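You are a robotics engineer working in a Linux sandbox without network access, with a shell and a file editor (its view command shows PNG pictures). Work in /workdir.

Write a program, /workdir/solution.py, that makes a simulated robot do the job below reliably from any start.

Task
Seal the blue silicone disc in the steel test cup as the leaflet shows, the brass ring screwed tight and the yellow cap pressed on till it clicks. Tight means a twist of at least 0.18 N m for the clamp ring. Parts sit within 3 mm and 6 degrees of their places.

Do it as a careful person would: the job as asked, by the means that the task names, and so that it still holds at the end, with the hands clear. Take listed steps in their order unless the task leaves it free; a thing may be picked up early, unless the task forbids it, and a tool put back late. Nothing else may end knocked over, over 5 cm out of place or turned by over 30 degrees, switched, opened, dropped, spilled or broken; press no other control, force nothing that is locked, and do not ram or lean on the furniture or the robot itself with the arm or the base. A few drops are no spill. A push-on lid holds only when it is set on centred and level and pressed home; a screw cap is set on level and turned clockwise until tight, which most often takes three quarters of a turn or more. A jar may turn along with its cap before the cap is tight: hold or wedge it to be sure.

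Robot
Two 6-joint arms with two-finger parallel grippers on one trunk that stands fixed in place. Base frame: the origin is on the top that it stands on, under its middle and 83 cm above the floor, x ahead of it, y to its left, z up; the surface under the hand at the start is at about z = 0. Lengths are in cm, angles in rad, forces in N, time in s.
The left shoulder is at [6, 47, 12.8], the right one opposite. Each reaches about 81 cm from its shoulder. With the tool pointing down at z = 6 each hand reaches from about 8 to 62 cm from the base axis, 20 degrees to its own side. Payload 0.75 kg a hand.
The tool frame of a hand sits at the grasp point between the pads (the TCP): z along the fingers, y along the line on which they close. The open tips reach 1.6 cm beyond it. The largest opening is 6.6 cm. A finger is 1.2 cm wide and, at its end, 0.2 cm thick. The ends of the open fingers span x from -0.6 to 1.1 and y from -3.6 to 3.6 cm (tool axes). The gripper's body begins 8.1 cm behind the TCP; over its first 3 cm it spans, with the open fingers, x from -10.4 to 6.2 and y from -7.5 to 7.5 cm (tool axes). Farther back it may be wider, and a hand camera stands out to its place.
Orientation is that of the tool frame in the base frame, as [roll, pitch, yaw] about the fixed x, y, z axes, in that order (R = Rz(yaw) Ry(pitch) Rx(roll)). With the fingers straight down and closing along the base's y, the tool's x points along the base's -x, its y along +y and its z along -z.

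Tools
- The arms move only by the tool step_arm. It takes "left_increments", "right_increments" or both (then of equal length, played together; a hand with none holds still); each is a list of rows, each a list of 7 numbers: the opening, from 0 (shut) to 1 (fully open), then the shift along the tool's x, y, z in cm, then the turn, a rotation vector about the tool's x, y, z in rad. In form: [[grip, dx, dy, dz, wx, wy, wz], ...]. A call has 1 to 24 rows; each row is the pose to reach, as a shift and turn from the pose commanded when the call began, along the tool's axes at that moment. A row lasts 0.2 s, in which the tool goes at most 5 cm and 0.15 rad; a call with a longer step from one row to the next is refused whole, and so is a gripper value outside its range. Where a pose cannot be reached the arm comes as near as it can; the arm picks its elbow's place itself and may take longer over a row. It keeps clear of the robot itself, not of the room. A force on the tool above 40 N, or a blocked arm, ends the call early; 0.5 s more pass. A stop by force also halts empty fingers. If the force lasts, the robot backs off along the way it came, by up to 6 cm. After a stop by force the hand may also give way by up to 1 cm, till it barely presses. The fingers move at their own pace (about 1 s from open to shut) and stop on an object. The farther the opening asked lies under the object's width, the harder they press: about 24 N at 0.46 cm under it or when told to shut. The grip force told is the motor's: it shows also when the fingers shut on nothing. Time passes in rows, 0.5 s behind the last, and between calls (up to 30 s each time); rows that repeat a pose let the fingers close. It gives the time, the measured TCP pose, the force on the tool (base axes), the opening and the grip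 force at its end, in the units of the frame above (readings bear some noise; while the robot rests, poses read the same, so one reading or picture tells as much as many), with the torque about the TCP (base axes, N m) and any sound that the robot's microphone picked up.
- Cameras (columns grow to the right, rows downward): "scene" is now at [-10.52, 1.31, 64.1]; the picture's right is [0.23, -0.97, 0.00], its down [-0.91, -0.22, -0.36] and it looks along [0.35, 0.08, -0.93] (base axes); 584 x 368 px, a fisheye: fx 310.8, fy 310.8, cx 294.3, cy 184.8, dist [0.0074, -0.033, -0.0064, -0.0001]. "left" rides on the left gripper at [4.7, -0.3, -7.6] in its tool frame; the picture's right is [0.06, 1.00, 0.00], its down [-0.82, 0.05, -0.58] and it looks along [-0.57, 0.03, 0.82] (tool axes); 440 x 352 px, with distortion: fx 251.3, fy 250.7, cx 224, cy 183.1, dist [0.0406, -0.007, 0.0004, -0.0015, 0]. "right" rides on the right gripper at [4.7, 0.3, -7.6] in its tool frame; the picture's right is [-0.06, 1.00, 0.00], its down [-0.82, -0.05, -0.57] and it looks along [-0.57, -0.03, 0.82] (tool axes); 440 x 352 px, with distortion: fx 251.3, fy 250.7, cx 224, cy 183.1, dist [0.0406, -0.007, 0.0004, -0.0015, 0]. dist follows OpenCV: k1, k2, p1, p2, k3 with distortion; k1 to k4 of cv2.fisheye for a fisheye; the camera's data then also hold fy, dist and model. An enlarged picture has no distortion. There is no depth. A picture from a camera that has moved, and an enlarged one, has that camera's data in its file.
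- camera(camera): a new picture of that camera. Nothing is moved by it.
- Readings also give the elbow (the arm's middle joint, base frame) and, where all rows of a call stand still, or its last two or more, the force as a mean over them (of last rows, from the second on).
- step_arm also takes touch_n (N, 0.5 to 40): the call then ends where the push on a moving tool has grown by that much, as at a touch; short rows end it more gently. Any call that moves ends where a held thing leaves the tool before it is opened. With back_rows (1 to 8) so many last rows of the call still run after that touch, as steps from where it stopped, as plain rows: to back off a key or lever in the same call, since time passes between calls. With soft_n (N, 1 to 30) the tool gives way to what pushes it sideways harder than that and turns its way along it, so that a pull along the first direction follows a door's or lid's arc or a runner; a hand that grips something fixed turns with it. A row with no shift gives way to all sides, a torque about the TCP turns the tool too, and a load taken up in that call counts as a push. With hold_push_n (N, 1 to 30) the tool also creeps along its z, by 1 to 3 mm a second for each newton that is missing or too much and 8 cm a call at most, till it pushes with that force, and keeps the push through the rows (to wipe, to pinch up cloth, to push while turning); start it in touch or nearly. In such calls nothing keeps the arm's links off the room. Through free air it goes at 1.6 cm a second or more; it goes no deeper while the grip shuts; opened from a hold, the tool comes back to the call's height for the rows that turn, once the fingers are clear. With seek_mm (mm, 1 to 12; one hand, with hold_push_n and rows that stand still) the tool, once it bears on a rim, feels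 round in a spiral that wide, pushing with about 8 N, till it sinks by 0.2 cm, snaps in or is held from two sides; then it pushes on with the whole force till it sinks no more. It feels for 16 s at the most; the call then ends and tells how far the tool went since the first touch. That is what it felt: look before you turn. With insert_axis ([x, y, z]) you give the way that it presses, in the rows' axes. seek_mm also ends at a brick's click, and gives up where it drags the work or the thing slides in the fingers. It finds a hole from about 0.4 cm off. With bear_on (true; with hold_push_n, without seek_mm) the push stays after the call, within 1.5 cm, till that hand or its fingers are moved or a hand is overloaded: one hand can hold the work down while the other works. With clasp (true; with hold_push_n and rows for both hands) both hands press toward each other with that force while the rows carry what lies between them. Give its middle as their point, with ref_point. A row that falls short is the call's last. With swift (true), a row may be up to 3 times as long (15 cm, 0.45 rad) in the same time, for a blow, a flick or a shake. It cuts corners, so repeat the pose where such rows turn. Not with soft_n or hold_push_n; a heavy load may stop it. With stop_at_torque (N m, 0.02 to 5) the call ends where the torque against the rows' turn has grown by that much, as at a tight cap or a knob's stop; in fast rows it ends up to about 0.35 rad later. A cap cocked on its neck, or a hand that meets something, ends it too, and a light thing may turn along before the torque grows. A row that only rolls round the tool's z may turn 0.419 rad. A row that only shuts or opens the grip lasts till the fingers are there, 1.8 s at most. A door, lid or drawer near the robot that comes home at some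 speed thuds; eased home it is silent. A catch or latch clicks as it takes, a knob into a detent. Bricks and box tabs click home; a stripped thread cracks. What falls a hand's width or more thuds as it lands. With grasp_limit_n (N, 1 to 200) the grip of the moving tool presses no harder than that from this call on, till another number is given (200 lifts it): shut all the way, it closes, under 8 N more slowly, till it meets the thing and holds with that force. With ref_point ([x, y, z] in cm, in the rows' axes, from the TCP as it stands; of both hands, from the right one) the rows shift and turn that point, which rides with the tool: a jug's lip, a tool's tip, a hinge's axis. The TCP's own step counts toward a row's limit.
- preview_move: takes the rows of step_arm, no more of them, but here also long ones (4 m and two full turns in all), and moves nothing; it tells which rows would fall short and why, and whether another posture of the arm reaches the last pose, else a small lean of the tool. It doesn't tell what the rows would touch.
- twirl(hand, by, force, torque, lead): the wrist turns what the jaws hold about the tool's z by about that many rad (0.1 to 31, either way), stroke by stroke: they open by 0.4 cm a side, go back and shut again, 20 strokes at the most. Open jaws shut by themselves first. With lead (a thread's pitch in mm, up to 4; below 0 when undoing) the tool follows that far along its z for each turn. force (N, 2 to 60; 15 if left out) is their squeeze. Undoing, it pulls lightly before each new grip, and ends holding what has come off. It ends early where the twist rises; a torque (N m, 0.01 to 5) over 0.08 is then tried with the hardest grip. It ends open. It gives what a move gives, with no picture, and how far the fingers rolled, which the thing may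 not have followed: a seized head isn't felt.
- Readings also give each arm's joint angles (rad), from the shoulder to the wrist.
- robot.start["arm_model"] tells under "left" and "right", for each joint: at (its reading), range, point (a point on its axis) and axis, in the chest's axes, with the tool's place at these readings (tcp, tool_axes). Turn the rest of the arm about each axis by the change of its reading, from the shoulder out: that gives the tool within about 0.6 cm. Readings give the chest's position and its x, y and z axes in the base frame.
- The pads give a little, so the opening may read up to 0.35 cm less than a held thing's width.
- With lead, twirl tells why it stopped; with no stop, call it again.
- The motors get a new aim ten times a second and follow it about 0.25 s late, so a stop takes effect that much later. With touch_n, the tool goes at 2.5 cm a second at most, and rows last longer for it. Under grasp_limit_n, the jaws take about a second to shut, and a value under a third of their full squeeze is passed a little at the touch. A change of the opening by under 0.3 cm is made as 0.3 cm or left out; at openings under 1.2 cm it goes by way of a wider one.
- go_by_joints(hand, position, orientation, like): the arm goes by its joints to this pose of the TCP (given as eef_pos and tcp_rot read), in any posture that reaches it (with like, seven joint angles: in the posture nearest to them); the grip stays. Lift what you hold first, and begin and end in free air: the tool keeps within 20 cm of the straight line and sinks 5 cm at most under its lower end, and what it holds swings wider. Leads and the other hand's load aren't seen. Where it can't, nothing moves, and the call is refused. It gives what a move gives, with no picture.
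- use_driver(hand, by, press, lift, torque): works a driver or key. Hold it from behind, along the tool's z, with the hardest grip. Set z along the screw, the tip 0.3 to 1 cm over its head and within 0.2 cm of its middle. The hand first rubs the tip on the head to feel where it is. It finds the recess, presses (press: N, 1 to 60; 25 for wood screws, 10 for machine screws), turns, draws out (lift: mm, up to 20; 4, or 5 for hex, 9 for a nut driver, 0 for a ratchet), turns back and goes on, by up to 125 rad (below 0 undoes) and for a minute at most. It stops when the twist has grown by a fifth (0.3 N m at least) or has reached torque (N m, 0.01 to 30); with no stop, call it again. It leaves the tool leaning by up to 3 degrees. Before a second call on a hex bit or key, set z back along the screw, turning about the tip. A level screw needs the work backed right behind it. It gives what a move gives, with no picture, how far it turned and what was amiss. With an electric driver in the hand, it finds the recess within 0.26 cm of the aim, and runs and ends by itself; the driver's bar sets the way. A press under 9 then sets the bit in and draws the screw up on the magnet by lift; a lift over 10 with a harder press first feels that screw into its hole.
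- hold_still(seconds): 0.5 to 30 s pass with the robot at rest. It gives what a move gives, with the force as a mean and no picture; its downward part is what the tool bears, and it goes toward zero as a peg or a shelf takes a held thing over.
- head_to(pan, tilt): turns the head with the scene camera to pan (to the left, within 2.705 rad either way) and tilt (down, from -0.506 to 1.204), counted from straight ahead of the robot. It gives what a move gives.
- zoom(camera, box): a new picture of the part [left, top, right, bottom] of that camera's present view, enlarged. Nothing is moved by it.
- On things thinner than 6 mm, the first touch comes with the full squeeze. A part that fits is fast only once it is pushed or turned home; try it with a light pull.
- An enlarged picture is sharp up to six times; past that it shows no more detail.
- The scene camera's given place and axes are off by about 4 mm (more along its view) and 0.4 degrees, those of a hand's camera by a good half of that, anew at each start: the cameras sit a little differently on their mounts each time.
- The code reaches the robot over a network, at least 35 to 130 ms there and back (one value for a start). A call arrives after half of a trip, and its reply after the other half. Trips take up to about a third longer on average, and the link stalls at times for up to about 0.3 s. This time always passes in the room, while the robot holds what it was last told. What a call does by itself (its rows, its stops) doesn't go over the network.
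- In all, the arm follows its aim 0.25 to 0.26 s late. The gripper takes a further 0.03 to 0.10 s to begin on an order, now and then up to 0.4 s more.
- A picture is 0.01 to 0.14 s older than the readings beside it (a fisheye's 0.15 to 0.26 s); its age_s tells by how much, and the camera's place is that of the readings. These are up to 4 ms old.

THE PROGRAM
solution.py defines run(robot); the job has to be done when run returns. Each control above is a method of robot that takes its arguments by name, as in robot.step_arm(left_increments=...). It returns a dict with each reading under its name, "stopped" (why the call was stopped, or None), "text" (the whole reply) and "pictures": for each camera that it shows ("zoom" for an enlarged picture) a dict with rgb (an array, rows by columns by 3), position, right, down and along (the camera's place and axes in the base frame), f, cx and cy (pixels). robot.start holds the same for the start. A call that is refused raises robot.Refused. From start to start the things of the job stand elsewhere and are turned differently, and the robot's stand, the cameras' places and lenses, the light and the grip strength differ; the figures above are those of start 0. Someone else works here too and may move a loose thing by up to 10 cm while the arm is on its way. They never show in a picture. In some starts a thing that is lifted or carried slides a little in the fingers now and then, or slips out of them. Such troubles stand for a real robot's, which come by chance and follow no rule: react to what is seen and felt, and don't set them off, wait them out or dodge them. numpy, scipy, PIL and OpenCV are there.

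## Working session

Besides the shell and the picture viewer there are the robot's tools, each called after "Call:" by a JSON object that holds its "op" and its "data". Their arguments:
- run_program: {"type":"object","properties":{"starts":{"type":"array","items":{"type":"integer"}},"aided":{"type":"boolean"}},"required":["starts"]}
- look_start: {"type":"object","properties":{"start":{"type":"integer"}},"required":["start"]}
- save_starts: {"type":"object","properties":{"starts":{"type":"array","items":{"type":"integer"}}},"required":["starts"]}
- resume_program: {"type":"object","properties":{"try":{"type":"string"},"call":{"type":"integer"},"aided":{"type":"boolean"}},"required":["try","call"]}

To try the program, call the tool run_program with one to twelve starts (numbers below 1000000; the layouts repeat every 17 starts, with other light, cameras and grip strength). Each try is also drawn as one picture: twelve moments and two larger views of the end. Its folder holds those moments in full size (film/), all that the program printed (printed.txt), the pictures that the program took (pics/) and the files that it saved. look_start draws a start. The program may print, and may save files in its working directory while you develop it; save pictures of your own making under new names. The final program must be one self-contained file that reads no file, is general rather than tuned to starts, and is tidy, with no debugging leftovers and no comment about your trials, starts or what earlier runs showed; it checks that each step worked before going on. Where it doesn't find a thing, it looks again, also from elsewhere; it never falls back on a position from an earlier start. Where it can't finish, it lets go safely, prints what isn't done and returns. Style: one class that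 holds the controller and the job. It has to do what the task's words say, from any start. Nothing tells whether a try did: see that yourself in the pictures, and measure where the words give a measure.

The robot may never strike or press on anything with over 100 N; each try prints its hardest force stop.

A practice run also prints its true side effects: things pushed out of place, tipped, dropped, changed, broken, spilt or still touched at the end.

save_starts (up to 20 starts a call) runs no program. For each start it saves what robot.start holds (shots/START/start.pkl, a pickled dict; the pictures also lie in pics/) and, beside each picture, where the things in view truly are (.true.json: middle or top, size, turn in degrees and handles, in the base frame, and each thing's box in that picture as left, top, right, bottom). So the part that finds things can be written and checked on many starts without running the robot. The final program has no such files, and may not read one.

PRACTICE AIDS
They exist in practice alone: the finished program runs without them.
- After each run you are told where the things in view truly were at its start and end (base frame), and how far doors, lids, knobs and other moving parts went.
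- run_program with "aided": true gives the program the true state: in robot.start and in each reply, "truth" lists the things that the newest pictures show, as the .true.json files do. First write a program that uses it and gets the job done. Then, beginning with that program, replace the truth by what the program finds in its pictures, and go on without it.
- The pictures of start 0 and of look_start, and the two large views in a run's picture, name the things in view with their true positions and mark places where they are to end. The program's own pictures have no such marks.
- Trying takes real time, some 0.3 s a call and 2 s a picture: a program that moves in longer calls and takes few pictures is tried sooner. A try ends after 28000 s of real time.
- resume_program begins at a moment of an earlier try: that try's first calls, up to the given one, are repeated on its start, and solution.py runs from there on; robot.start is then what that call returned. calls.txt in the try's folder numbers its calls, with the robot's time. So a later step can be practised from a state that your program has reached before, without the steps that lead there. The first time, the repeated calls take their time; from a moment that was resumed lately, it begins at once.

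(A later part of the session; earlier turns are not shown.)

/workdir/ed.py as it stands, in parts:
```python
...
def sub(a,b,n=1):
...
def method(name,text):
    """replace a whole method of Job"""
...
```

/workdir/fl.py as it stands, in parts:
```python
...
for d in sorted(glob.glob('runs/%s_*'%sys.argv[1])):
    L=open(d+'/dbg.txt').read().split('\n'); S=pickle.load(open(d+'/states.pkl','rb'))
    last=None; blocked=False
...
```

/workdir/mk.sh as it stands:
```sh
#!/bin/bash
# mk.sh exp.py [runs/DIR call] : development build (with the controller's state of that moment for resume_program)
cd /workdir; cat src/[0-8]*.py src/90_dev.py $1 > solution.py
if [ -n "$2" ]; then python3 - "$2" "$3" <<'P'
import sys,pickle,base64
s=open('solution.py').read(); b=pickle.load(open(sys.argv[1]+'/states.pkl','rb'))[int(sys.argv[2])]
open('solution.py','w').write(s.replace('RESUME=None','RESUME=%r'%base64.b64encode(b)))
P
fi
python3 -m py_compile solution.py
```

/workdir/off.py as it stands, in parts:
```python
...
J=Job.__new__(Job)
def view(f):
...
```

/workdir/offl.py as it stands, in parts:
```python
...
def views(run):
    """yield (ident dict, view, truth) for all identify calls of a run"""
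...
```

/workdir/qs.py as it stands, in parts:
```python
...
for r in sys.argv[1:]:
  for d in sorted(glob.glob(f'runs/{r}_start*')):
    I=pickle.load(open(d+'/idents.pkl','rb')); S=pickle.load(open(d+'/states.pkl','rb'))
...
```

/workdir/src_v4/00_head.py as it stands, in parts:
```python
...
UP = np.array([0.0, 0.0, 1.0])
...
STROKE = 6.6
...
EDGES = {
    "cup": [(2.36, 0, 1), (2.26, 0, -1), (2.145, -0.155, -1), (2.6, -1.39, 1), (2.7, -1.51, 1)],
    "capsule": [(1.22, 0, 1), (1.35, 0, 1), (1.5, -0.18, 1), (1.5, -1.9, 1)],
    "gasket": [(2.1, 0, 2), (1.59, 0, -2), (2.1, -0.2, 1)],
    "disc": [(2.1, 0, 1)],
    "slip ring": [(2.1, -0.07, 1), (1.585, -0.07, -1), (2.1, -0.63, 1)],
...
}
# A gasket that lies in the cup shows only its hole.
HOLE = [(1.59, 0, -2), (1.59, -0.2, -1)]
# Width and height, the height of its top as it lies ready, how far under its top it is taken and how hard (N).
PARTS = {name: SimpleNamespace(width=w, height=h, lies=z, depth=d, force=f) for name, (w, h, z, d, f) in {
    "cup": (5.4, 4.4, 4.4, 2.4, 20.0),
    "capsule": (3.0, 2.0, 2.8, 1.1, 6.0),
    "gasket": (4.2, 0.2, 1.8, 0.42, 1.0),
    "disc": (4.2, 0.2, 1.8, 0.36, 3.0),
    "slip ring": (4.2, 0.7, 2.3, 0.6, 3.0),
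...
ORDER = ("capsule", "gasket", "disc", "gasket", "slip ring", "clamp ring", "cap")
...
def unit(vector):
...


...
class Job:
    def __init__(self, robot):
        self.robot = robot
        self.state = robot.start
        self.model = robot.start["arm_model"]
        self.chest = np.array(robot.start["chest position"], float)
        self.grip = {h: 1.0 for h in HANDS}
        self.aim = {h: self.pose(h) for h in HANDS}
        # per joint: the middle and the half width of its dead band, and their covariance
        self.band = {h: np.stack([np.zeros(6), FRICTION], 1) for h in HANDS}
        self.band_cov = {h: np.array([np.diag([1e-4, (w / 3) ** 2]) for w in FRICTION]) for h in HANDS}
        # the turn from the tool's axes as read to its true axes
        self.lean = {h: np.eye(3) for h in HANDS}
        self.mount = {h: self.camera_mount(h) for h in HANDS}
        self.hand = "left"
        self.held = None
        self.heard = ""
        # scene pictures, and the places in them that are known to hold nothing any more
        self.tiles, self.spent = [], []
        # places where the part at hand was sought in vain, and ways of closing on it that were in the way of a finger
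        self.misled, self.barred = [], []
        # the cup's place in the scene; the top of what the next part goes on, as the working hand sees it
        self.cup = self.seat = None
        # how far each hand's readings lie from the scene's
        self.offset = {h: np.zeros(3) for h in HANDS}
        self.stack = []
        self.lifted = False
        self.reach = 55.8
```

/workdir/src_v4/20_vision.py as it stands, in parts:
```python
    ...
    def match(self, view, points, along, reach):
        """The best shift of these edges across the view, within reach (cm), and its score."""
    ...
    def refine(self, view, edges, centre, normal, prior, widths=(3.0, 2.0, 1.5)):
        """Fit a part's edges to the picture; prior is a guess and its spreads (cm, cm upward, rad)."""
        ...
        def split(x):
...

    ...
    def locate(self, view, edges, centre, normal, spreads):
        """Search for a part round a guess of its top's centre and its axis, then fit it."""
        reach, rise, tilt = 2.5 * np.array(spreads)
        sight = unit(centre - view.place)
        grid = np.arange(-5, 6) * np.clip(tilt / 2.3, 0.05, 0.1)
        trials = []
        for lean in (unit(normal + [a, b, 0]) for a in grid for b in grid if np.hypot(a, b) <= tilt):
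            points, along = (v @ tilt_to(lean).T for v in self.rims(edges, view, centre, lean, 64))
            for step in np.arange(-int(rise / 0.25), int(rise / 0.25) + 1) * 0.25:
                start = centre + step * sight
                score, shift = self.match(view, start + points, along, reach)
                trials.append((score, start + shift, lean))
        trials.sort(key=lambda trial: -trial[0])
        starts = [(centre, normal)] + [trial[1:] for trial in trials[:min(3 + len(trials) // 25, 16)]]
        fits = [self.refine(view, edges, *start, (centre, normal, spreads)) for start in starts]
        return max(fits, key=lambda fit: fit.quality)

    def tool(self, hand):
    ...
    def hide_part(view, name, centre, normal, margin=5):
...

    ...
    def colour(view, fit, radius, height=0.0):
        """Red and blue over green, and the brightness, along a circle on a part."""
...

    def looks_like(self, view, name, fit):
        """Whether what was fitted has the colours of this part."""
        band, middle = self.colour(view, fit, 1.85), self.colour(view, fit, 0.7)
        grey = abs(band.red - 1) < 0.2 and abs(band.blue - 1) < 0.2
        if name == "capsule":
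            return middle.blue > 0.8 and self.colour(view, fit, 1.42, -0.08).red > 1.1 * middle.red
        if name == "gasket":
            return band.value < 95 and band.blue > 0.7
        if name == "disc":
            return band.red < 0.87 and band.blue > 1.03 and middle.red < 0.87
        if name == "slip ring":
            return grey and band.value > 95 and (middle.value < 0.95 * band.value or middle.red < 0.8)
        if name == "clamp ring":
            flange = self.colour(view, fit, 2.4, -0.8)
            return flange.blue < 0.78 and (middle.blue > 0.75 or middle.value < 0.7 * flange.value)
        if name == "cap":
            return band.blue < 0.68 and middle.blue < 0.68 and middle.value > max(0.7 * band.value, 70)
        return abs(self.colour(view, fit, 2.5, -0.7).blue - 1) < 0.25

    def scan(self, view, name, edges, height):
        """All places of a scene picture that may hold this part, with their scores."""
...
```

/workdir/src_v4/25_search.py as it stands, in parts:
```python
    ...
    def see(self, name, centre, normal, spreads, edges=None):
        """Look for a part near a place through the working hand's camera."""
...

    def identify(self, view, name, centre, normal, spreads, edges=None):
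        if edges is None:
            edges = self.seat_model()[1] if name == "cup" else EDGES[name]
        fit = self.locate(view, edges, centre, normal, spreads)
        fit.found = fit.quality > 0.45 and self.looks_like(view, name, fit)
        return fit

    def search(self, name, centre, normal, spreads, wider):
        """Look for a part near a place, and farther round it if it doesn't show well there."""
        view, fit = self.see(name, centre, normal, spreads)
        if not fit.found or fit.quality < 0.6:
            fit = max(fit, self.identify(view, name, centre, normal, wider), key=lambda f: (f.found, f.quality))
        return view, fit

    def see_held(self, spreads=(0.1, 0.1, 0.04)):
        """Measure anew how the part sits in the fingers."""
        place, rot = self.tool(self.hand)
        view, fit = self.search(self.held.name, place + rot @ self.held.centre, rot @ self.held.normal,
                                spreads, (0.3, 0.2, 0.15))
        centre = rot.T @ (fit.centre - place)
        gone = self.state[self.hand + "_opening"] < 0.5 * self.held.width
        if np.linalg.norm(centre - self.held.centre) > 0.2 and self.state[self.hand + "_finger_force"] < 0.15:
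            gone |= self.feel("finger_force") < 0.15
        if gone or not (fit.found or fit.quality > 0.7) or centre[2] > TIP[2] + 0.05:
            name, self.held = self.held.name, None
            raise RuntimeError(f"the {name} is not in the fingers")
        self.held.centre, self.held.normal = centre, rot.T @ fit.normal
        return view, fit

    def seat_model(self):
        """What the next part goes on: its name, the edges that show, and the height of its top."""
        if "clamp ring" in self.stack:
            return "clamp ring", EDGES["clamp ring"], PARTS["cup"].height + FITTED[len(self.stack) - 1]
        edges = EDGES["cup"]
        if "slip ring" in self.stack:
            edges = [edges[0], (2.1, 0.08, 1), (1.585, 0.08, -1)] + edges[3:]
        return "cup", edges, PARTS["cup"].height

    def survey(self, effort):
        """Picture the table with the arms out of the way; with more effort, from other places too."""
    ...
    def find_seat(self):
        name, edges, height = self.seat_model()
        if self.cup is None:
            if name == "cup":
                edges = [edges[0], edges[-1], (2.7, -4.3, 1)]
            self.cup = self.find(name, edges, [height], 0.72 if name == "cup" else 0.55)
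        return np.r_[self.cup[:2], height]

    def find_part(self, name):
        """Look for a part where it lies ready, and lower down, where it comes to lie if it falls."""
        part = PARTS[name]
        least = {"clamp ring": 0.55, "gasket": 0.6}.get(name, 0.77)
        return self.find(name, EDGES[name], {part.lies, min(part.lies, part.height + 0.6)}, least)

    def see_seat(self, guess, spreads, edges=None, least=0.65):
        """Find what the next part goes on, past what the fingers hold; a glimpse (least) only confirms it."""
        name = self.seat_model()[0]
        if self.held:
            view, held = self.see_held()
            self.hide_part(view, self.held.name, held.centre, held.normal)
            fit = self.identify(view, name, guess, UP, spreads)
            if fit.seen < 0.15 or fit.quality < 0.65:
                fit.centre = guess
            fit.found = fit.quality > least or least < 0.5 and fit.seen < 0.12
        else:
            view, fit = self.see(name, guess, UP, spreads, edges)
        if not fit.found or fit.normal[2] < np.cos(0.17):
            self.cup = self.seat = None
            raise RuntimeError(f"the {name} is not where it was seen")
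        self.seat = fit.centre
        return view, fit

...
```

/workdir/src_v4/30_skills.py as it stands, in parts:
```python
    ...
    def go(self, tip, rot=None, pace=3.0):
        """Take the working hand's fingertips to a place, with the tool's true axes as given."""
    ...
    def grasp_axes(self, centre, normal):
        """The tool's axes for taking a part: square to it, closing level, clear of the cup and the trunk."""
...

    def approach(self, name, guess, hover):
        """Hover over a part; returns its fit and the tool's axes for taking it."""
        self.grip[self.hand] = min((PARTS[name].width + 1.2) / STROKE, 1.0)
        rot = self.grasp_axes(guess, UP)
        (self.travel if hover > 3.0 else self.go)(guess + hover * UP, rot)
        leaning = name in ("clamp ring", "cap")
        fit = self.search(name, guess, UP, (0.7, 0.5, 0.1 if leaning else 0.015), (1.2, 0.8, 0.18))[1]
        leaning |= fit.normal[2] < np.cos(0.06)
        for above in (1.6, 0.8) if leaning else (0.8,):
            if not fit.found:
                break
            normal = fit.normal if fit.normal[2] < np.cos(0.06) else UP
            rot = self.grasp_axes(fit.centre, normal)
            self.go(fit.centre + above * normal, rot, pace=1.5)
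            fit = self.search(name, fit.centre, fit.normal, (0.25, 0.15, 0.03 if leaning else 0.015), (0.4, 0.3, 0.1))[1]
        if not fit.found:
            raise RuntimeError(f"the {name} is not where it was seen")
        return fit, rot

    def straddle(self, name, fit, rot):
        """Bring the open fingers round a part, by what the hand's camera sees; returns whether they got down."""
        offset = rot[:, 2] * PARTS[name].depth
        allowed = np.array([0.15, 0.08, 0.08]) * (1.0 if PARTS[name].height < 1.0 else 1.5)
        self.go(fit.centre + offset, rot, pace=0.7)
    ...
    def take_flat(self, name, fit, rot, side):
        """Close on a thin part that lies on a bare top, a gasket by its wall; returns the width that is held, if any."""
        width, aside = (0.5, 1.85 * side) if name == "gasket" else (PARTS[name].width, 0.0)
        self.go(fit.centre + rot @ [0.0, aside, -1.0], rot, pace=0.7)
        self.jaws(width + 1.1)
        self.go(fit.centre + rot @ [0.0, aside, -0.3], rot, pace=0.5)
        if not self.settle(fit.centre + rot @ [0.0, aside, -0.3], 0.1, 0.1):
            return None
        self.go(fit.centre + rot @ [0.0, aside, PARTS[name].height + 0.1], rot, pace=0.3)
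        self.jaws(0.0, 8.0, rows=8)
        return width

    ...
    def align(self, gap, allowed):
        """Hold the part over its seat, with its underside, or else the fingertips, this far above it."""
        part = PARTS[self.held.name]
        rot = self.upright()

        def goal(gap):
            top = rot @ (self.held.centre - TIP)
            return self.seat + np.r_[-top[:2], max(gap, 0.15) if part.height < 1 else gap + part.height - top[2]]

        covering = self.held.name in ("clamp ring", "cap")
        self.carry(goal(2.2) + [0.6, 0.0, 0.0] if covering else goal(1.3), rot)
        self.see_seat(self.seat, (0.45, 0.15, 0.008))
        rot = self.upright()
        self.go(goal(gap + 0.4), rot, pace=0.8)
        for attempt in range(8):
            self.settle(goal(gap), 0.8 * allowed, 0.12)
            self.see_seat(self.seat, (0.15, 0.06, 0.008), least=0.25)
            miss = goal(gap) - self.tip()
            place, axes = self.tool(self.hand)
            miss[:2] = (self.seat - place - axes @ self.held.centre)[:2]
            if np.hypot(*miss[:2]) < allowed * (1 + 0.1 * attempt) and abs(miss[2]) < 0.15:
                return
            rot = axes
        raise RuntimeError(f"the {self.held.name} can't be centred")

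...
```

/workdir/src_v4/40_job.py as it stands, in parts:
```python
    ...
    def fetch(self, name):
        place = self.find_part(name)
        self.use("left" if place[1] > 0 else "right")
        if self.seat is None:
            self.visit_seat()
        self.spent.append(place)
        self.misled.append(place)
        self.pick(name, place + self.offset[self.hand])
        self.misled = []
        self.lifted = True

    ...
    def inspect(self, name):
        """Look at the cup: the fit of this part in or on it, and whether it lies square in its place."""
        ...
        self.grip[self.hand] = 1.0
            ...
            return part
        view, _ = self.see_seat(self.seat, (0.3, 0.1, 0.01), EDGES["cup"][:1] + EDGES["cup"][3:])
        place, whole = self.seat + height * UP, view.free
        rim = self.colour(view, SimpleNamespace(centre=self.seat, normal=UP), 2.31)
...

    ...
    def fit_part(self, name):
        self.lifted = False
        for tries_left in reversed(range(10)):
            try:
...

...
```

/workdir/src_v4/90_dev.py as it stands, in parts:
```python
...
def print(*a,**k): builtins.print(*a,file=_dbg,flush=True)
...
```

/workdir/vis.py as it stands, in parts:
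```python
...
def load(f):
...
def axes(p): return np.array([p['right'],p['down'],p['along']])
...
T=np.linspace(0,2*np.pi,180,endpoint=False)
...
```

View /tmp/m.png

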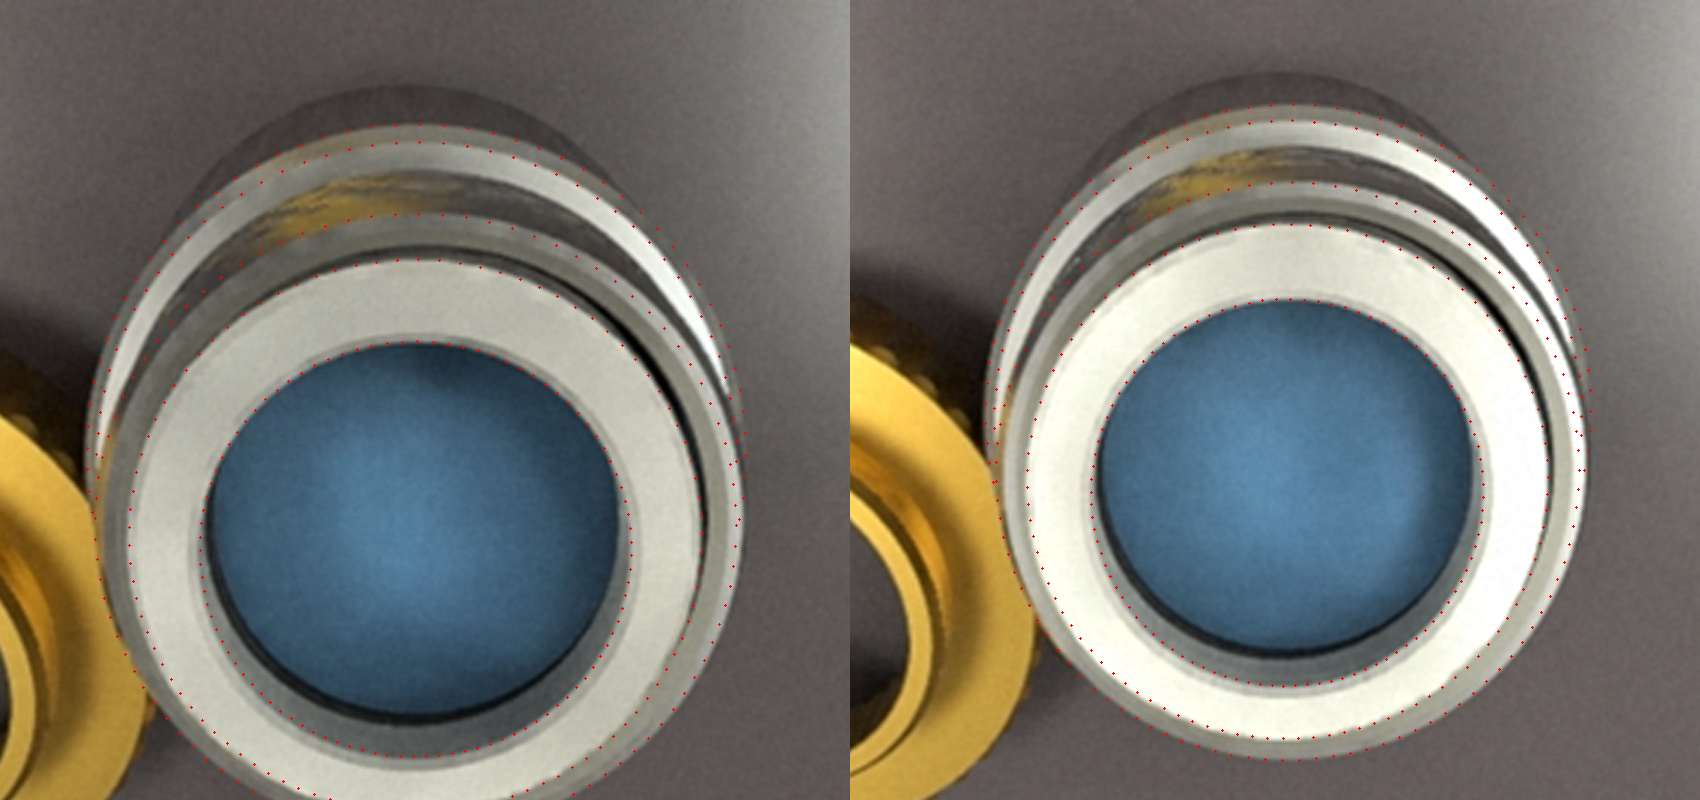

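```bash
cd /workdir; cat > gp.py <<'E'
"""gp.py RUNS: each feather lift of a gasket: pinches, force, depth before/after, outcome"""
import sys,glob,re
for r in sys.argv[1:]:
  for d in sorted(glob.glob(f'runs/{r}_start*')):
    L=open(d+'/dbg.txt').read().split('\n'); out=[]
    n=0
    for i,l in enumerate(L):
        m=re.match(r'(\d+)  jaws (\S+) 200.0 -> (\S+) (\S+)',l)
        if m and 3.5<float(m[2])<4.35:
            n+=1
            if 'feel' in L[i+1] and 'gasket' in L[i+2] and 'jaws' not in L[i+2]:
                dep=lambda x:-float(re.search(r'tool \[(.*?)\]',x)[1].split()[2])
                pre=next(x for x in L[i::-1] if 'gasket OK' in x); j=i+2
                while 'gasket' in L[j+1] and L[j+1].split()[0]==L[j].split()[0]: j+=1
                f2=L[j+1].split()[-1] if 'feel' in L[j+1] else '-'
                rest=L[j+1:j+12]; res='lift'
                nxt=[x for x in rest if 'feel' not in x]
                for k,x in enumerate(nxt[:8]):
                    if 'DROP' in x: res='forced'; break
                    if 'SETBACK' in x: res='LOST'; break
                    if ' cup ' in x: res='ok%.2f'%dep(nxt[k-1]); break
                    if 'jaws' in x: break
                out.append(f"{n}x {L[i+1].split()[-1]}/{f2} {dep(pre):.2f}>{dep(L[j]):.2f} {res}"); n=0
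    print(d[5:].replace('_start','/'),' | '.join(out))
E
python3 gp.py 053 055 057
```

```text
053/27 3x 0.50/0.37 0.46>0.37 ok0.40 | 5x 0.40/0.53 0.46>0.40 ok0.42
053/34 9x 0.97/0.47 0.43>0.17 ok0.17 | 8x 0.70/0.43 0.47>0.36 ok0.36
053/35 9x 0.47/0.50 0.42>0.33 ok0.34 | 5x 0.63/0.70 0.42>0.39 ok0.32
053/39 3x 0.47/0.33 0.38>0.32 ok0.34 | 4x 0.57/0.47 0.40>0.34 ok0.33
053/42 3x 0.67/0.57 0.47>0.43 ok0.44 | 3x 0.73/0.73 0.48>0.47 ok0.48
053/43 6x 0.47/0.70 0.45>0.42 ok0.43 | 3x 0.67/0.43 0.44>0.43 ok0.43
053/46 3x 0.67/- 0.42>0.19 lift | 4x 0.77/0.87 0.43>0.39 ok0.41 | 8x 0.67/0.33 0.46>0.40 ok0.24
053/48 3x 0.43/0.13 0.43>0.37 lift | 3x 0.43/0.57 0.39>0.27 ok0.28 | 2x 0.47/0.43 0.41>0.39 ok0.39
053/49 5x 0.60/0.60 0.38>0.34 ok0.35 | 2x 0.70/0.50 0.37>0.36 ok0.37
053/50 3x 0.63/0.17 0.44>0.42 lift | 21x 0.63/0.70 0.42>0.27 ok0.30 | 23x 0.87/0.67 0.45>0.41 ok0.41
055/51 3x 0.67/0.40 0.41>0.35 forced | 1x 0.73/0.63 0.44>0.42 ok0.43
055/55 3x 0.83/0.50 0.48>0.42 forced | 2x 0.47/0.27 0.41>0.41 LOST | 1x 0.57/1.27 0.43>0.29 LOST | 1x 0.83/- 0.35>-0.02 lift | 3x 0.87/- 0.37>-0.05 lift | 1x 0.50/0.50 0.36>0.34 ok0.34
055/57 3x 0.80/0.47 0.45>0.42 forced | 2x 0.80/0.67 0.39>0.40 ok0.40 | 1x 0.70/0.07 0.44>0.01 lift | 1x 0.83/1.13 0.38>0.38 forced
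055/58 13x 0.40/0.33 0.40>0.24 forced | 6x 0.50/0.53 0.45>0.34 ok0.36
055/59 3x 0.70/0.80 0.40>0.38 forced | 2x 0.73/0.40 0.42>0.40 ok0.42
055/60 3x 0.43/0.43 0.40>0.36 forced | 1x 0.83/0.00 0.44>-0.18 lift | 1x 0.47/0.60 0.42>0.41 LOST | 4x 0.83/0.50 0.48>0.41 forced
055/61 
055/62 
057/66 3x 0.70/0.60 0.44>0.40 ok0.42 | 2x 0.63/0.67 0.47>0.44 ok0.46
057/67 7x 0.93/0.83 0.47>0.43 ok0.23 | 1x 0.90/1.00 0.42>0.34 ok0.38
057/68 2x 0.80/0.07 0.37>-0.18 lift | 1x 0.73/0.83 0.43>0.40 ok0.41 | 1x 0.70/0.60 0.40>0.36 ok0.37
057/70 6x 0.47/0.30 0.45>0.38 ok0.39 | 1x 0.67/0.57 0.38>0.38 ok0.37
057/72 11x 0.47/0.60 0.44>0.42 ok0.43 | 2x 0.53/0.87 0.40>0.36 ok0.37
```

```bash
cd /workdir; python3 - <<'E'
import cv2,numpy as np
d='runs/056_start70/pics/'
ims=[cv2.resize(cv2.imread(d+f'{n}_zoom.png')[30:330,60:380],None,fx=1.6,fy=1.6,interpolation=cv2.INTER_CUBIC) for n in (250,204,194)]
cv2.imwrite('/tmp/m.png',np.hstack(ims))
E
```

```text
(no output)
```

View /tmp/m.png

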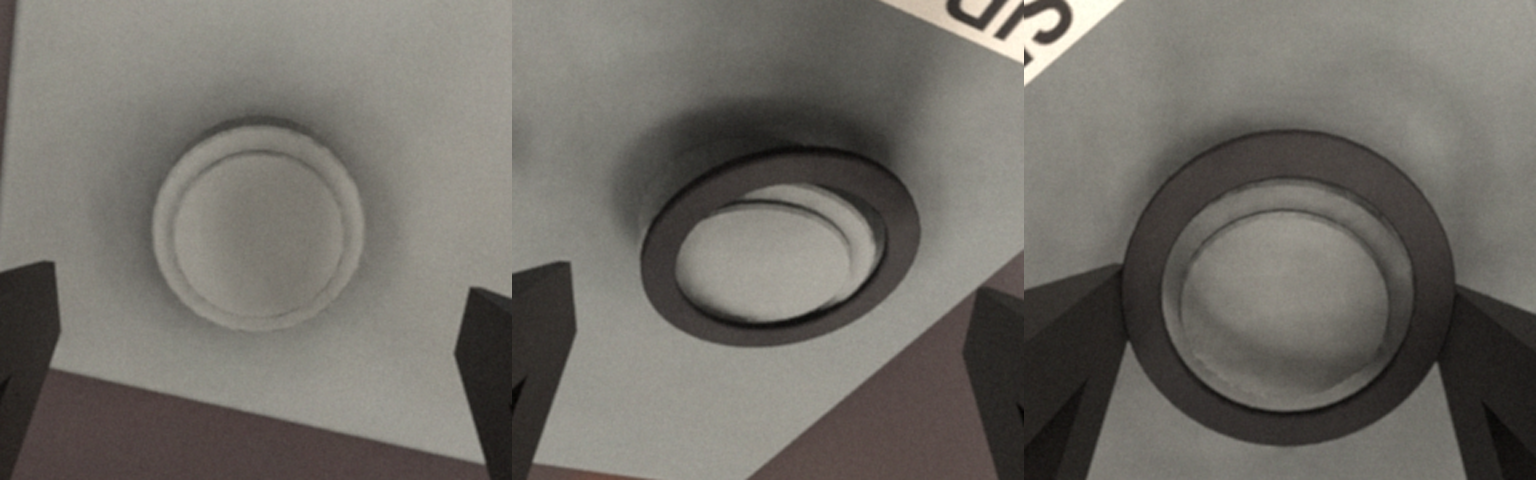

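```bash
cd /workdir; cat offl.py; cat > t_.py <<'E'
from off import *
v=view('runs/056_start67/pics/323_zoom.png')
ray=v.axes.T@np.r_[(np.array([242,130])-v.middle)/v.f,1]; c=v.place+ray*(0.6-v.place[2])/ray[2]
f=J.locate(v,EDGES['gasket'],c,UP,(.7,.5,.05)); print(f.quality,f.centre,f.normal,J.colour(v,f,1.85),J.colour(v,f,.7),J.colour(v,f,2.6))
E
python3 t_.py
```

```text
from off import *
import os,re
def views(run):
    """yield (ident dict, view, truth) for all identify calls of a run"""
    I=pickle.load(open(run+'/idents.pkl','rb')); L=pickle.load(open(run+'/log.pkl','rb'))
    files=sorted(glob.glob(run+'/pics/*_zoom.png')); Z=[e for e in L if e['name']=='zoom']
    assert len(files)==len(Z),(len(files),len(Z))
    F={e['n']:(f,e) for f,e in zip(files,Z)}
    def get(i):
        n=max(k for k in F if k<=i['n']); f,e=F[n]; v=view(f); v.place,v.axes=i['place'],i['axes']
        v.free=np.unpackbits(i['free'])[:v.free.size].reshape(v.free.shape)
        return v,e['r'].get('truth') or []
    return I,get
0.8728813559322034 [25.464  3.281  0.011] [0.035 0.008 0.999] namespace(red=np.float32(0.9991466), blue=np.float32(1.0552102), value=np.float32(104.58793)) namespace(red=np.float32(1.0721557), blue=np.float32(1.0672117), value=np.float32(123.16895)) namespace(red=np.float32(1.0747926), blue=np.float32(1.0670555), value=np.float32(116.73897))
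```

```bash
cd /workdir; cat > col.py <<'E'
from offl import *
import collections
rows=[]
for r in sys.argv[1:]:
  for d in sorted(glob.glob(f'runs/{r}_start*')):
    I,get=views(d)
    for i in I:
        f=i['fit']
        if i['name'] in('gasket','slip ring','disc','cap','clamp ring','capsule') and f.quality>0.4 and f.seen>.3:
            v,T=get(i); T=[t for t in T if t['name'].endswith(i['name'])]
            dist=min([np.linalg.norm((np.array(t['centre'])-f.centre)*[1,1,.7]) for t in T],default=9)
            c=[J.colour(v,f,r_,h) for r_,h in((1.85,0),(.7,0),(2.6,0),(2.4,-.8),(1.42,-.08))]
            rows.append(dict(run=d[5:],n=i['n'],name=i['name'],q=f.quality,found=f.found,dist=dist,z=f.centre[2],c=c,hole=i['edges'] is not None,sp=i['spreads']))
pickle.dump(rows,open('col.pkl','wb'))
E
time python3 col.py 053 054 055 057; cat > t_.py <<'E'
import pickle,numpy as np
from types import SimpleNamespace
np.set_printoptions(suppress=True,precision=2,linewidth=200)
R=pickle.load(open('col.pkl','rb')); P=[0,1,10,50,90,99,100]
for name in('gasket','slip ring','disc','cap','clamp ring','capsule'):
    T=[r for r in R if r['name']==name and r['q']>.7 and r['dist']<1.8]
    print(name,len(T),'rejected',[(r['run'],r['n']) for r in T if not r['found']][:8])
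    g=lambda k,a:np.array([getattr(r['c'][k],a) for r in T])
    if name in('gasket','slip ring'):
        print('  value',np.percentile(g(0,'value'),P)); print('  /middle',np.percentile(g(0,'value')/g(1,'value'),P)); print('  /outside',np.percentile(g(0,'value')/g(2,'value'),P)); print('  red',np.percentile(g(0,'red'),P),'blue',np.percentile(g(0,'blue'),P))
    if name=='disc': print('  red',np.percentile(g(0,'red'),P),'blue',np.percentile(g(0,'blue'),P),'mid red',np.percentile(g(1,'red'),P))
    if name=='cap': print('  blue',np.percentile(g(0,'blue'),P),np.percentile(g(1,'blue'),P),'mid v',np.percentile(g(1,'value'),P),np.percentile(g(1,'value')/g(0,'value'),P))
    if name=='clamp ring': print('  flange blue',np.percentile(g(3,'blue'),P),'mid blue',np.percentile(g(1,'blue'),P))
    if name=='capsule': print('  mid blue',np.percentile(g(1,'blue'),P),'red ratio',np.percentile(g(4,'red')/g(1,'red'),P))
E
python3 t_.py
```

```text
Traceback (most recent call last):
  File "/workdir/col.py", line 10, in <module>
    v,T=get(i); T=[t for t in T if t['name'].endswith(i['name'])]
        ~~~^^^
  File "/workdir/offl.py", line 11, in get
    v.free=np.unpackbits(i['free'])[:v.free.size].reshape(v.free.shape)
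           ~~~~~~~~~~~~~~~~~~~~~~~~~~~~~~~~~~~~~~~~~~~~~~^^^^^^^^^^^^^^
ValueError: cannot reshape array of size 154440 into shape (584,584)

real	0m25.986s
user	0m21.885s
sys	0m1.978s
Traceback (most recent call last):
  File "/workdir/t_.py", line 4, in <module>
    R=pickle.load(open('col.pkl','rb')); P=[0,1,10,50,90,99,100]
                  ~~~~^^^^^^^^^^^^^^^^
FileNotFoundError: [Errno 2] No such file or directory: 'col.pkl'
```

```bash
cd /workdir; sed -i "s#files=sorted(glob.glob(run+'/pics/\*_zoom.png'));#files=sorted(glob.glob(run+'/pics/*_zoom.png'),key=lambda f:int(os.path.basename(f).split('_')[0]));#" offl.py; sed -i "s#            v,T=get(i); T=#            try: v,T=get(i)\n            except ValueError: print('skip',d,i['n']); continue\n            T=#" col.py; python3 col.py 053 054 055 057 | tail -3; python3 t_.py
```

```text
gasket 557 rejected [('054_start54', 435), ('055_start51', 290)]
  value [ 23.26  25.82  31.96  44.07  65.94  84.85 101.69]
  /middle [0.18 0.2  0.29 0.4  0.57 0.88 1.04]
  /outside [0.22 0.24 0.29 0.41 0.52 0.88 1.33]
  red [0.67 0.96 0.98 1.03 1.09 1.16 1.18] blue [0.91 0.93 0.96 1.03 1.08 1.11 1.32]
slip ring 278 rejected []
  value [126.3  130.38 145.28 181.99 230.54 252.77 255.25]
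  /middle [1.33 1.43 1.57 2.14 3.33 4.07 4.35]
  /outside [1.09 1.12 1.21 1.81 3.12 3.47 3.61]
  red [0.92 0.93 0.98 1.   1.05 1.08 1.08] blue [0.9  0.91 0.93 0.98 1.02 1.04 1.05]
disc 278 rejected []
  red [0.65 0.65 0.66 0.69 0.72 0.76 0.77] blue [1.18 1.2  1.24 1.3  1.36 1.38 1.39] mid red [0.65 0.65 0.66 0.68 0.72 0.76 0.76]
cap 241 rejected []
  blue [0.19 0.2  0.23 0.27 0.36 0.46 0.51] [0.19 0.2  0.23 0.27 0.33 0.46 0.48] mid v [118.58 121.77 134.4  171.52 215.77 253.47 255.61] [0.81 0.84 0.92 0.97 1.01 1.08 1.09]
clamp ring 411 rejected []
  flange blue [0.31 0.34 0.39 0.42 0.45 0.47 0.49] mid blue [0.18 0.21 0.81 1.03 1.28 1.37 1.4 ]
capsule 289 rejected []
  mid blue [0.87 0.88 0.91 0.96 1.   1.01 1.01] red ratio [1.46 1.5  1.56 1.64 1.75 1.88 1.92]
```

```bash
cd /workdir; cat > e_.py <<'E'
from ed import *
sub('''            return band.value < 95 and band.blue > 0.7''','''            return band.value < np.clip(0.95 * middle.value, 95, 135) and band.blue > 0.7''')
sub('''        # places where the part at hand was sought in vain, and ways of closing on it that were in the way of a finger
        self.misled, self.barred = [], []
''','''        # places that parts were carried over, and those where the part at hand was sought in vain
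        self.trail, self.misled = [], []
        # lines of closing on the part at hand along which a finger met something
        self.barred = []
''')
method('identify','''
    def identify(self, view, name, centre, normal, spreads, edges=None):
        if edges is None:
            edges = self.seat_model()[1] if name == "cup" else EDGES[name]
        fit = self.locate(view, edges, centre, normal, spreads)
        if edges is FILLED:
            fit = self.refine(view, OUTSIDE, fit.centre, fit.normal, (centre, normal, spreads))
        fit.found = fit.quality > 0.45 and self.looks_like(view, name, fit)
        return fit
''')
sub('''# A gasket that lies in the cup shows only its hole.
''','''# The cup's edges that show whatever is in it; with those of the slip ring, which has some play there.
OUTSIDE = EDGES["cup"][:1] + EDGES["cup"][3:]
FILLED = OUTSIDE + [(2.1, 0.08, 1), (1.585, 0.08, -1)]
# A gasket that lies in the cup shows only its hole.
''')
sub('''EDGES["cup"][:1] + EDGES["cup"][3:])
        place, whole''','''OUTSIDE)
        place, whole''')
sub('''        edges = EDGES["cup"]
        if "slip ring" in self.stack:
            edges = [edges[0], (2.1, 0.08, 1), (1.585, 0.08, -1)] + edges[3:]
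        return "cup", edges, PARTS["cup"].height
''','''        return "cup", FILLED if "slip ring" in self.stack else EDGES["cup"], PARTS["cup"].height
''')
sub('''edges = [edges[0], edges[-1], (2.7, -4.3, 1)]''','''edges = [OUTSIDE[0], OUTSIDE[-1], (2.7, -4.3, 1)]''')
method('search','''
    def search(self, name, centre, normal, spreads, wider):
        """Look for a part near a pose, and if it doesn't show well there, with a wider axis and spreads."""
        view, fit = self.see(name, centre, normal, spreads)
        if not fit.found or fit.quality < (0.6 if self.held else 0.72):
            fit = max(fit, self.identify(view, name, centre, *wider), key=lambda f: (f.found, f.quality))
        return view, fit
''')
sub('''        view, fit = self.search(self.held.name, place + rot @ self.held.centre, rot @ self.held.normal,
                                spreads, (0.3, 0.2, 0.15))
''','''        normal = rot @ self.held.normal
        view, fit = self.search(self.held.name, place + rot @ self.held.centre, normal, spreads,
                                (normal, (0.3, 0.2, 0.15)))
''')
method('find','''
    def find(self, name, edges, heights, sure):
        """The top of a part in the scene, looking again where the pictures at hand don't show it.

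        A faint likeness counts only where the part may have fallen.
        """
        def count(centre, places, radius=3.2):
            return sum(np.hypot(*(centre - place)[:2]) < radius for place in places)

        for effort in range(4):
            if effort or not self.tiles:
                self.survey(effort)
            found, clear = [], False
            for score, centre in (c for view in self.tiles for z in heights for c in self.scan(view, name, edges, z)):
                least = sure - 0.04 * effort - 0.2 * bool(count(centre, self.trail, 7.0))
                if score > least and not count(centre, self.spent + [self.cup] * (self.cup is not None)):
                    found.append((score - 0.2 * count(centre, self.misled), centre))
                    clear |= found[-1][0] > least
            if clear or found and effort == 3:
                return max(found, key=lambda candidate: candidate[0])[1]
        raise RuntimeError(f"the {name} is nowhere to be seen")
''')
sub('''        least = {"clamp ring": 0.55, "gasket": 0.6}.get(name, 0.77)
        return self.find(name, EDGES[name], {part.lies, min(part.lies, part.height + 0.6)}, least)
''','''        heights = {part.lies, min(part.lies, part.height + 0.6)}
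        return self.find(name, EDGES[name], heights, 0.55 if name == "clamp ring" else 0.77)
''')
sub('''        self.misled.append(place)
''','''        self.misled.append(place)
        self.trail += list(np.linspace(place, self.cup, 8))
''')
sub('''            fit.found = fit.quality > least or least < 0.5 and fit.seen < 0.12
''','''            fit.found = fit.quality > least
''')
sub('''        """Find what the next part goes on, past what the fingers hold; a glimpse (least) only confirms it."""''',
'''        """Find what the next part goes on; past what the fingers hold, a poor view (least) only confirms it."""''')
sub('''least=0.25)''','''least=-1.0 if covering else 0.25)''')
method('approach','''
    def approach(self, name, guess, hover):
        """Hover over a part till the hand is square to it; returns its fit and the tool's axes for taking it."""
        self.grip[self.hand] = min((PARTS[name].width + 1.2) / STROKE, 1.0)
        rot = self.grasp_axes(guess, UP)
        (self.travel if hover > 3.0 else self.go)(guess + hover * UP, rot)
        tilt = 0.1 if name in ("clamp ring", "cap") else 0.015
        fit = self.search(name, guess, UP, (0.7, 0.5, tilt), (UP, (1.2, 0.8, 0.18)))[1]
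        leaning = tilt > 0.05 or fit.normal[2] < np.cos(0.06)
        for above in (1.6, 0.8, 0.8) if leaning else (0.8, 0.8):
            if not fit.found:
                break
            normal = fit.normal if fit.normal[2] < np.cos(0.06) else UP
            rot = self.grasp_axes(fit.centre, normal)
            self.go(fit.centre + above * normal, rot, pace=1.5)
            spreads = (0.25, 0.15, 0.03 if leaning else 0.015)
            fit = self.search(name, fit.centre, fit.normal, spreads, (UP, (0.4, 0.3, 0.18)))[1]
            if above < 1.0 and fit.normal @ normal > np.cos(0.08):
                break
        if not fit.found:
            raise RuntimeError(f"the {name} is not where it was seen")
        return fit, rot
''')
sub('reversed(range(10))','reversed(range(12))')
sub('''"""Close on a thin part that lies on a bare top, a gasket by its wall; returns the width that is held, if any."""''','''"""Close on a thin part that lies on a bare top, a gasket by its wall; returns the width held, if any."""''')
E
python3 e_.py; cat > t_.py <<'E'
from off import *
import time
d='runs/056_start70/pics/'
for a,b in((201,204),(214,217),(177,180)):
    v=view(d+'%d_zoom.png'%a); c=np.array([23.7,26.9,1.8]); 
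    for n,sp in((UP,(.7,.5,.015)),(UP,(1.2,.8,.18))):
        t=time.time(); f=J.locate(v,EDGES['gasket'],c,n,sp); print(a,'%.2f'%f.quality,f.centre,np.degrees(f.normal[:2]).round(1),'%.1fs'%(time.time()-t))
    v=view(d+'%d_zoom.png'%b)
    for n,sp in((f.normal,(.25,.15,.03)),(UP,(.4,.3,.18))):
        g=J.locate(v,EDGES['gasket'],f.centre,n,sp); print(' ',b,'%.2f'%g.quality,g.centre,np.degrees(g.normal[:2]).round(1))
J.stack=list(ORDER[:5]); d='runs/056_start72/pics/'
for n in (278,343,345,347):
    v=view(d+'%d_zoom.png'%n); f=J.identify(v,'cup',np.array([24.9,4.6,4.4]),UP,(0.9,.5,.05)); print(n,'q%.2f'%f.quality,f.centre,np.degrees(f.normal[:2]).round(1))
for n in (321,376,386,396):
    v=view(d+'%d_zoom.png'%n); r=J.locate(v,EDGES['clamp ring'],v.place+unit(v.axes.T@np.r_[(np.array([215,200])-v.middle)/v.f,1])*9.2,UP,(.6,.5,.05))
    J.hide_part(v,'clamp ring',r.centre,r.normal)
    f=J.identify(v,'cup',np.array([25.05,4.3,4.6]),unit(np.array([-.049,-.006,1])),(0.45,.15,.008)); print(n,'q%.2f s%.2f'%(f.quality,f.seen),f.centre)
E
python3 t_.py
```

```text
201 0.42 [23.735 27.007  1.512] [-0.2  0.2] 0.1s
201 0.90 [23.553 26.998  1.465] [-27.3  -7.2] 13.5s
  204 0.29 [23.411 27.076  0.979] [-24.5  -6.3]
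  204 0.76 [23.909 27.485  1.614] [-4.7  7.6]
214 0.47 [23.562 27.086  1.805] [-0.1  0.2] 0.1s
214 0.89 [23.505 27.003  1.454] [-27.9  -7.4] 9.8s
  217 0.28 [23.388 27.081  0.994] [-25.4  -6.4]
  217 0.72 [23.926 27.499  1.626] [-4.8  7.6]
177 0.56 [23.791 26.966  1.551] [-0.2  0.5] 0.1s
177 0.86 [23.788 27.007  1.533] [-1.6  4.7] 13.6s
  180 0.79 [23.809 26.779  1.564] [-1.5  4.5]
  180 0.79 [23.808 26.78   1.567] [-1.5  4.4]
278 q0.92 [25.061  4.409  4.597] [-2.9  1.9]
343 q0.91 [25.159  4.326  4.596] [-3.   2.1]
345 q0.89 [25.014  4.425  4.587] [-2.8  2.2]
347 q0.90 [25.067  4.379  4.578] [-2.8  2.1]
321 q0.59 s0.40 [25.135  4.305  4.525]
376 q0.52 s0.47 [25.053  4.299  4.588]
386 q0.60 s0.51 [25.051  4.343  4.559]
396 q0.55 s0.48 [25.023  4.339  4.562]
```

```bash
cd /workdir; python3 - <<'E'
from ed import *
sub('''        return max(fits, key=lambda fit: fit.quality)
''','''        return max(fits, key=lambda fit: fit.quality - 0.25 * np.linalg.norm(fit.normal - normal))
''')
E
sed -i 's/-.049,-.006,1/-.049,.036,1/' t_.py; python3 t_.py | grep -v "^2[7]8\|^34"; nproc; uptime
```

```text
201 0.42 [23.735 27.007  1.512] [-0.2  0.2] 0.1s
201 0.83 [23.666 27.077  1.529] [-4.7  7.3] 12.9s
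  204 0.75 [23.907 27.485  1.616] [-4.7  7.6]
  204 0.76 [23.909 27.485  1.614] [-4.7  7.6]
214 0.47 [23.562 27.086  1.805] [-0.1  0.2] 0.1s
214 0.85 [23.614 27.078  1.516] [-4.6  7.7] 10.8s
  217 0.73 [23.925 27.498  1.627] [-4.8  7.6]
  217 0.72 [23.928 27.499  1.625] [-4.8  7.6]
177 0.56 [23.791 26.966  1.551] [-0.2  0.5] 0.1s
177 0.86 [23.788 27.007  1.533] [-1.6  4.7] 13.3s
  180 0.79 [23.809 26.779  1.564] [-1.5  4.5]
  180 0.79 [23.808 26.78   1.567] [-1.5  4.4]
321 q0.95 s0.38 [25.148  4.332  4.526]
376 q0.84 s0.47 [25.054  4.361  4.547]
386 q0.85 s0.51 [25.048  4.405  4.559]
396 q0.89 s0.47 [25.019  4.402  4.552]
2
 06:55:00 up  9:50,  0 users,  load average: 0.89, 0.60, 0.50
```

```bash
cd /workdir; ./mk.sh none.py
```

```text
(no output)
```

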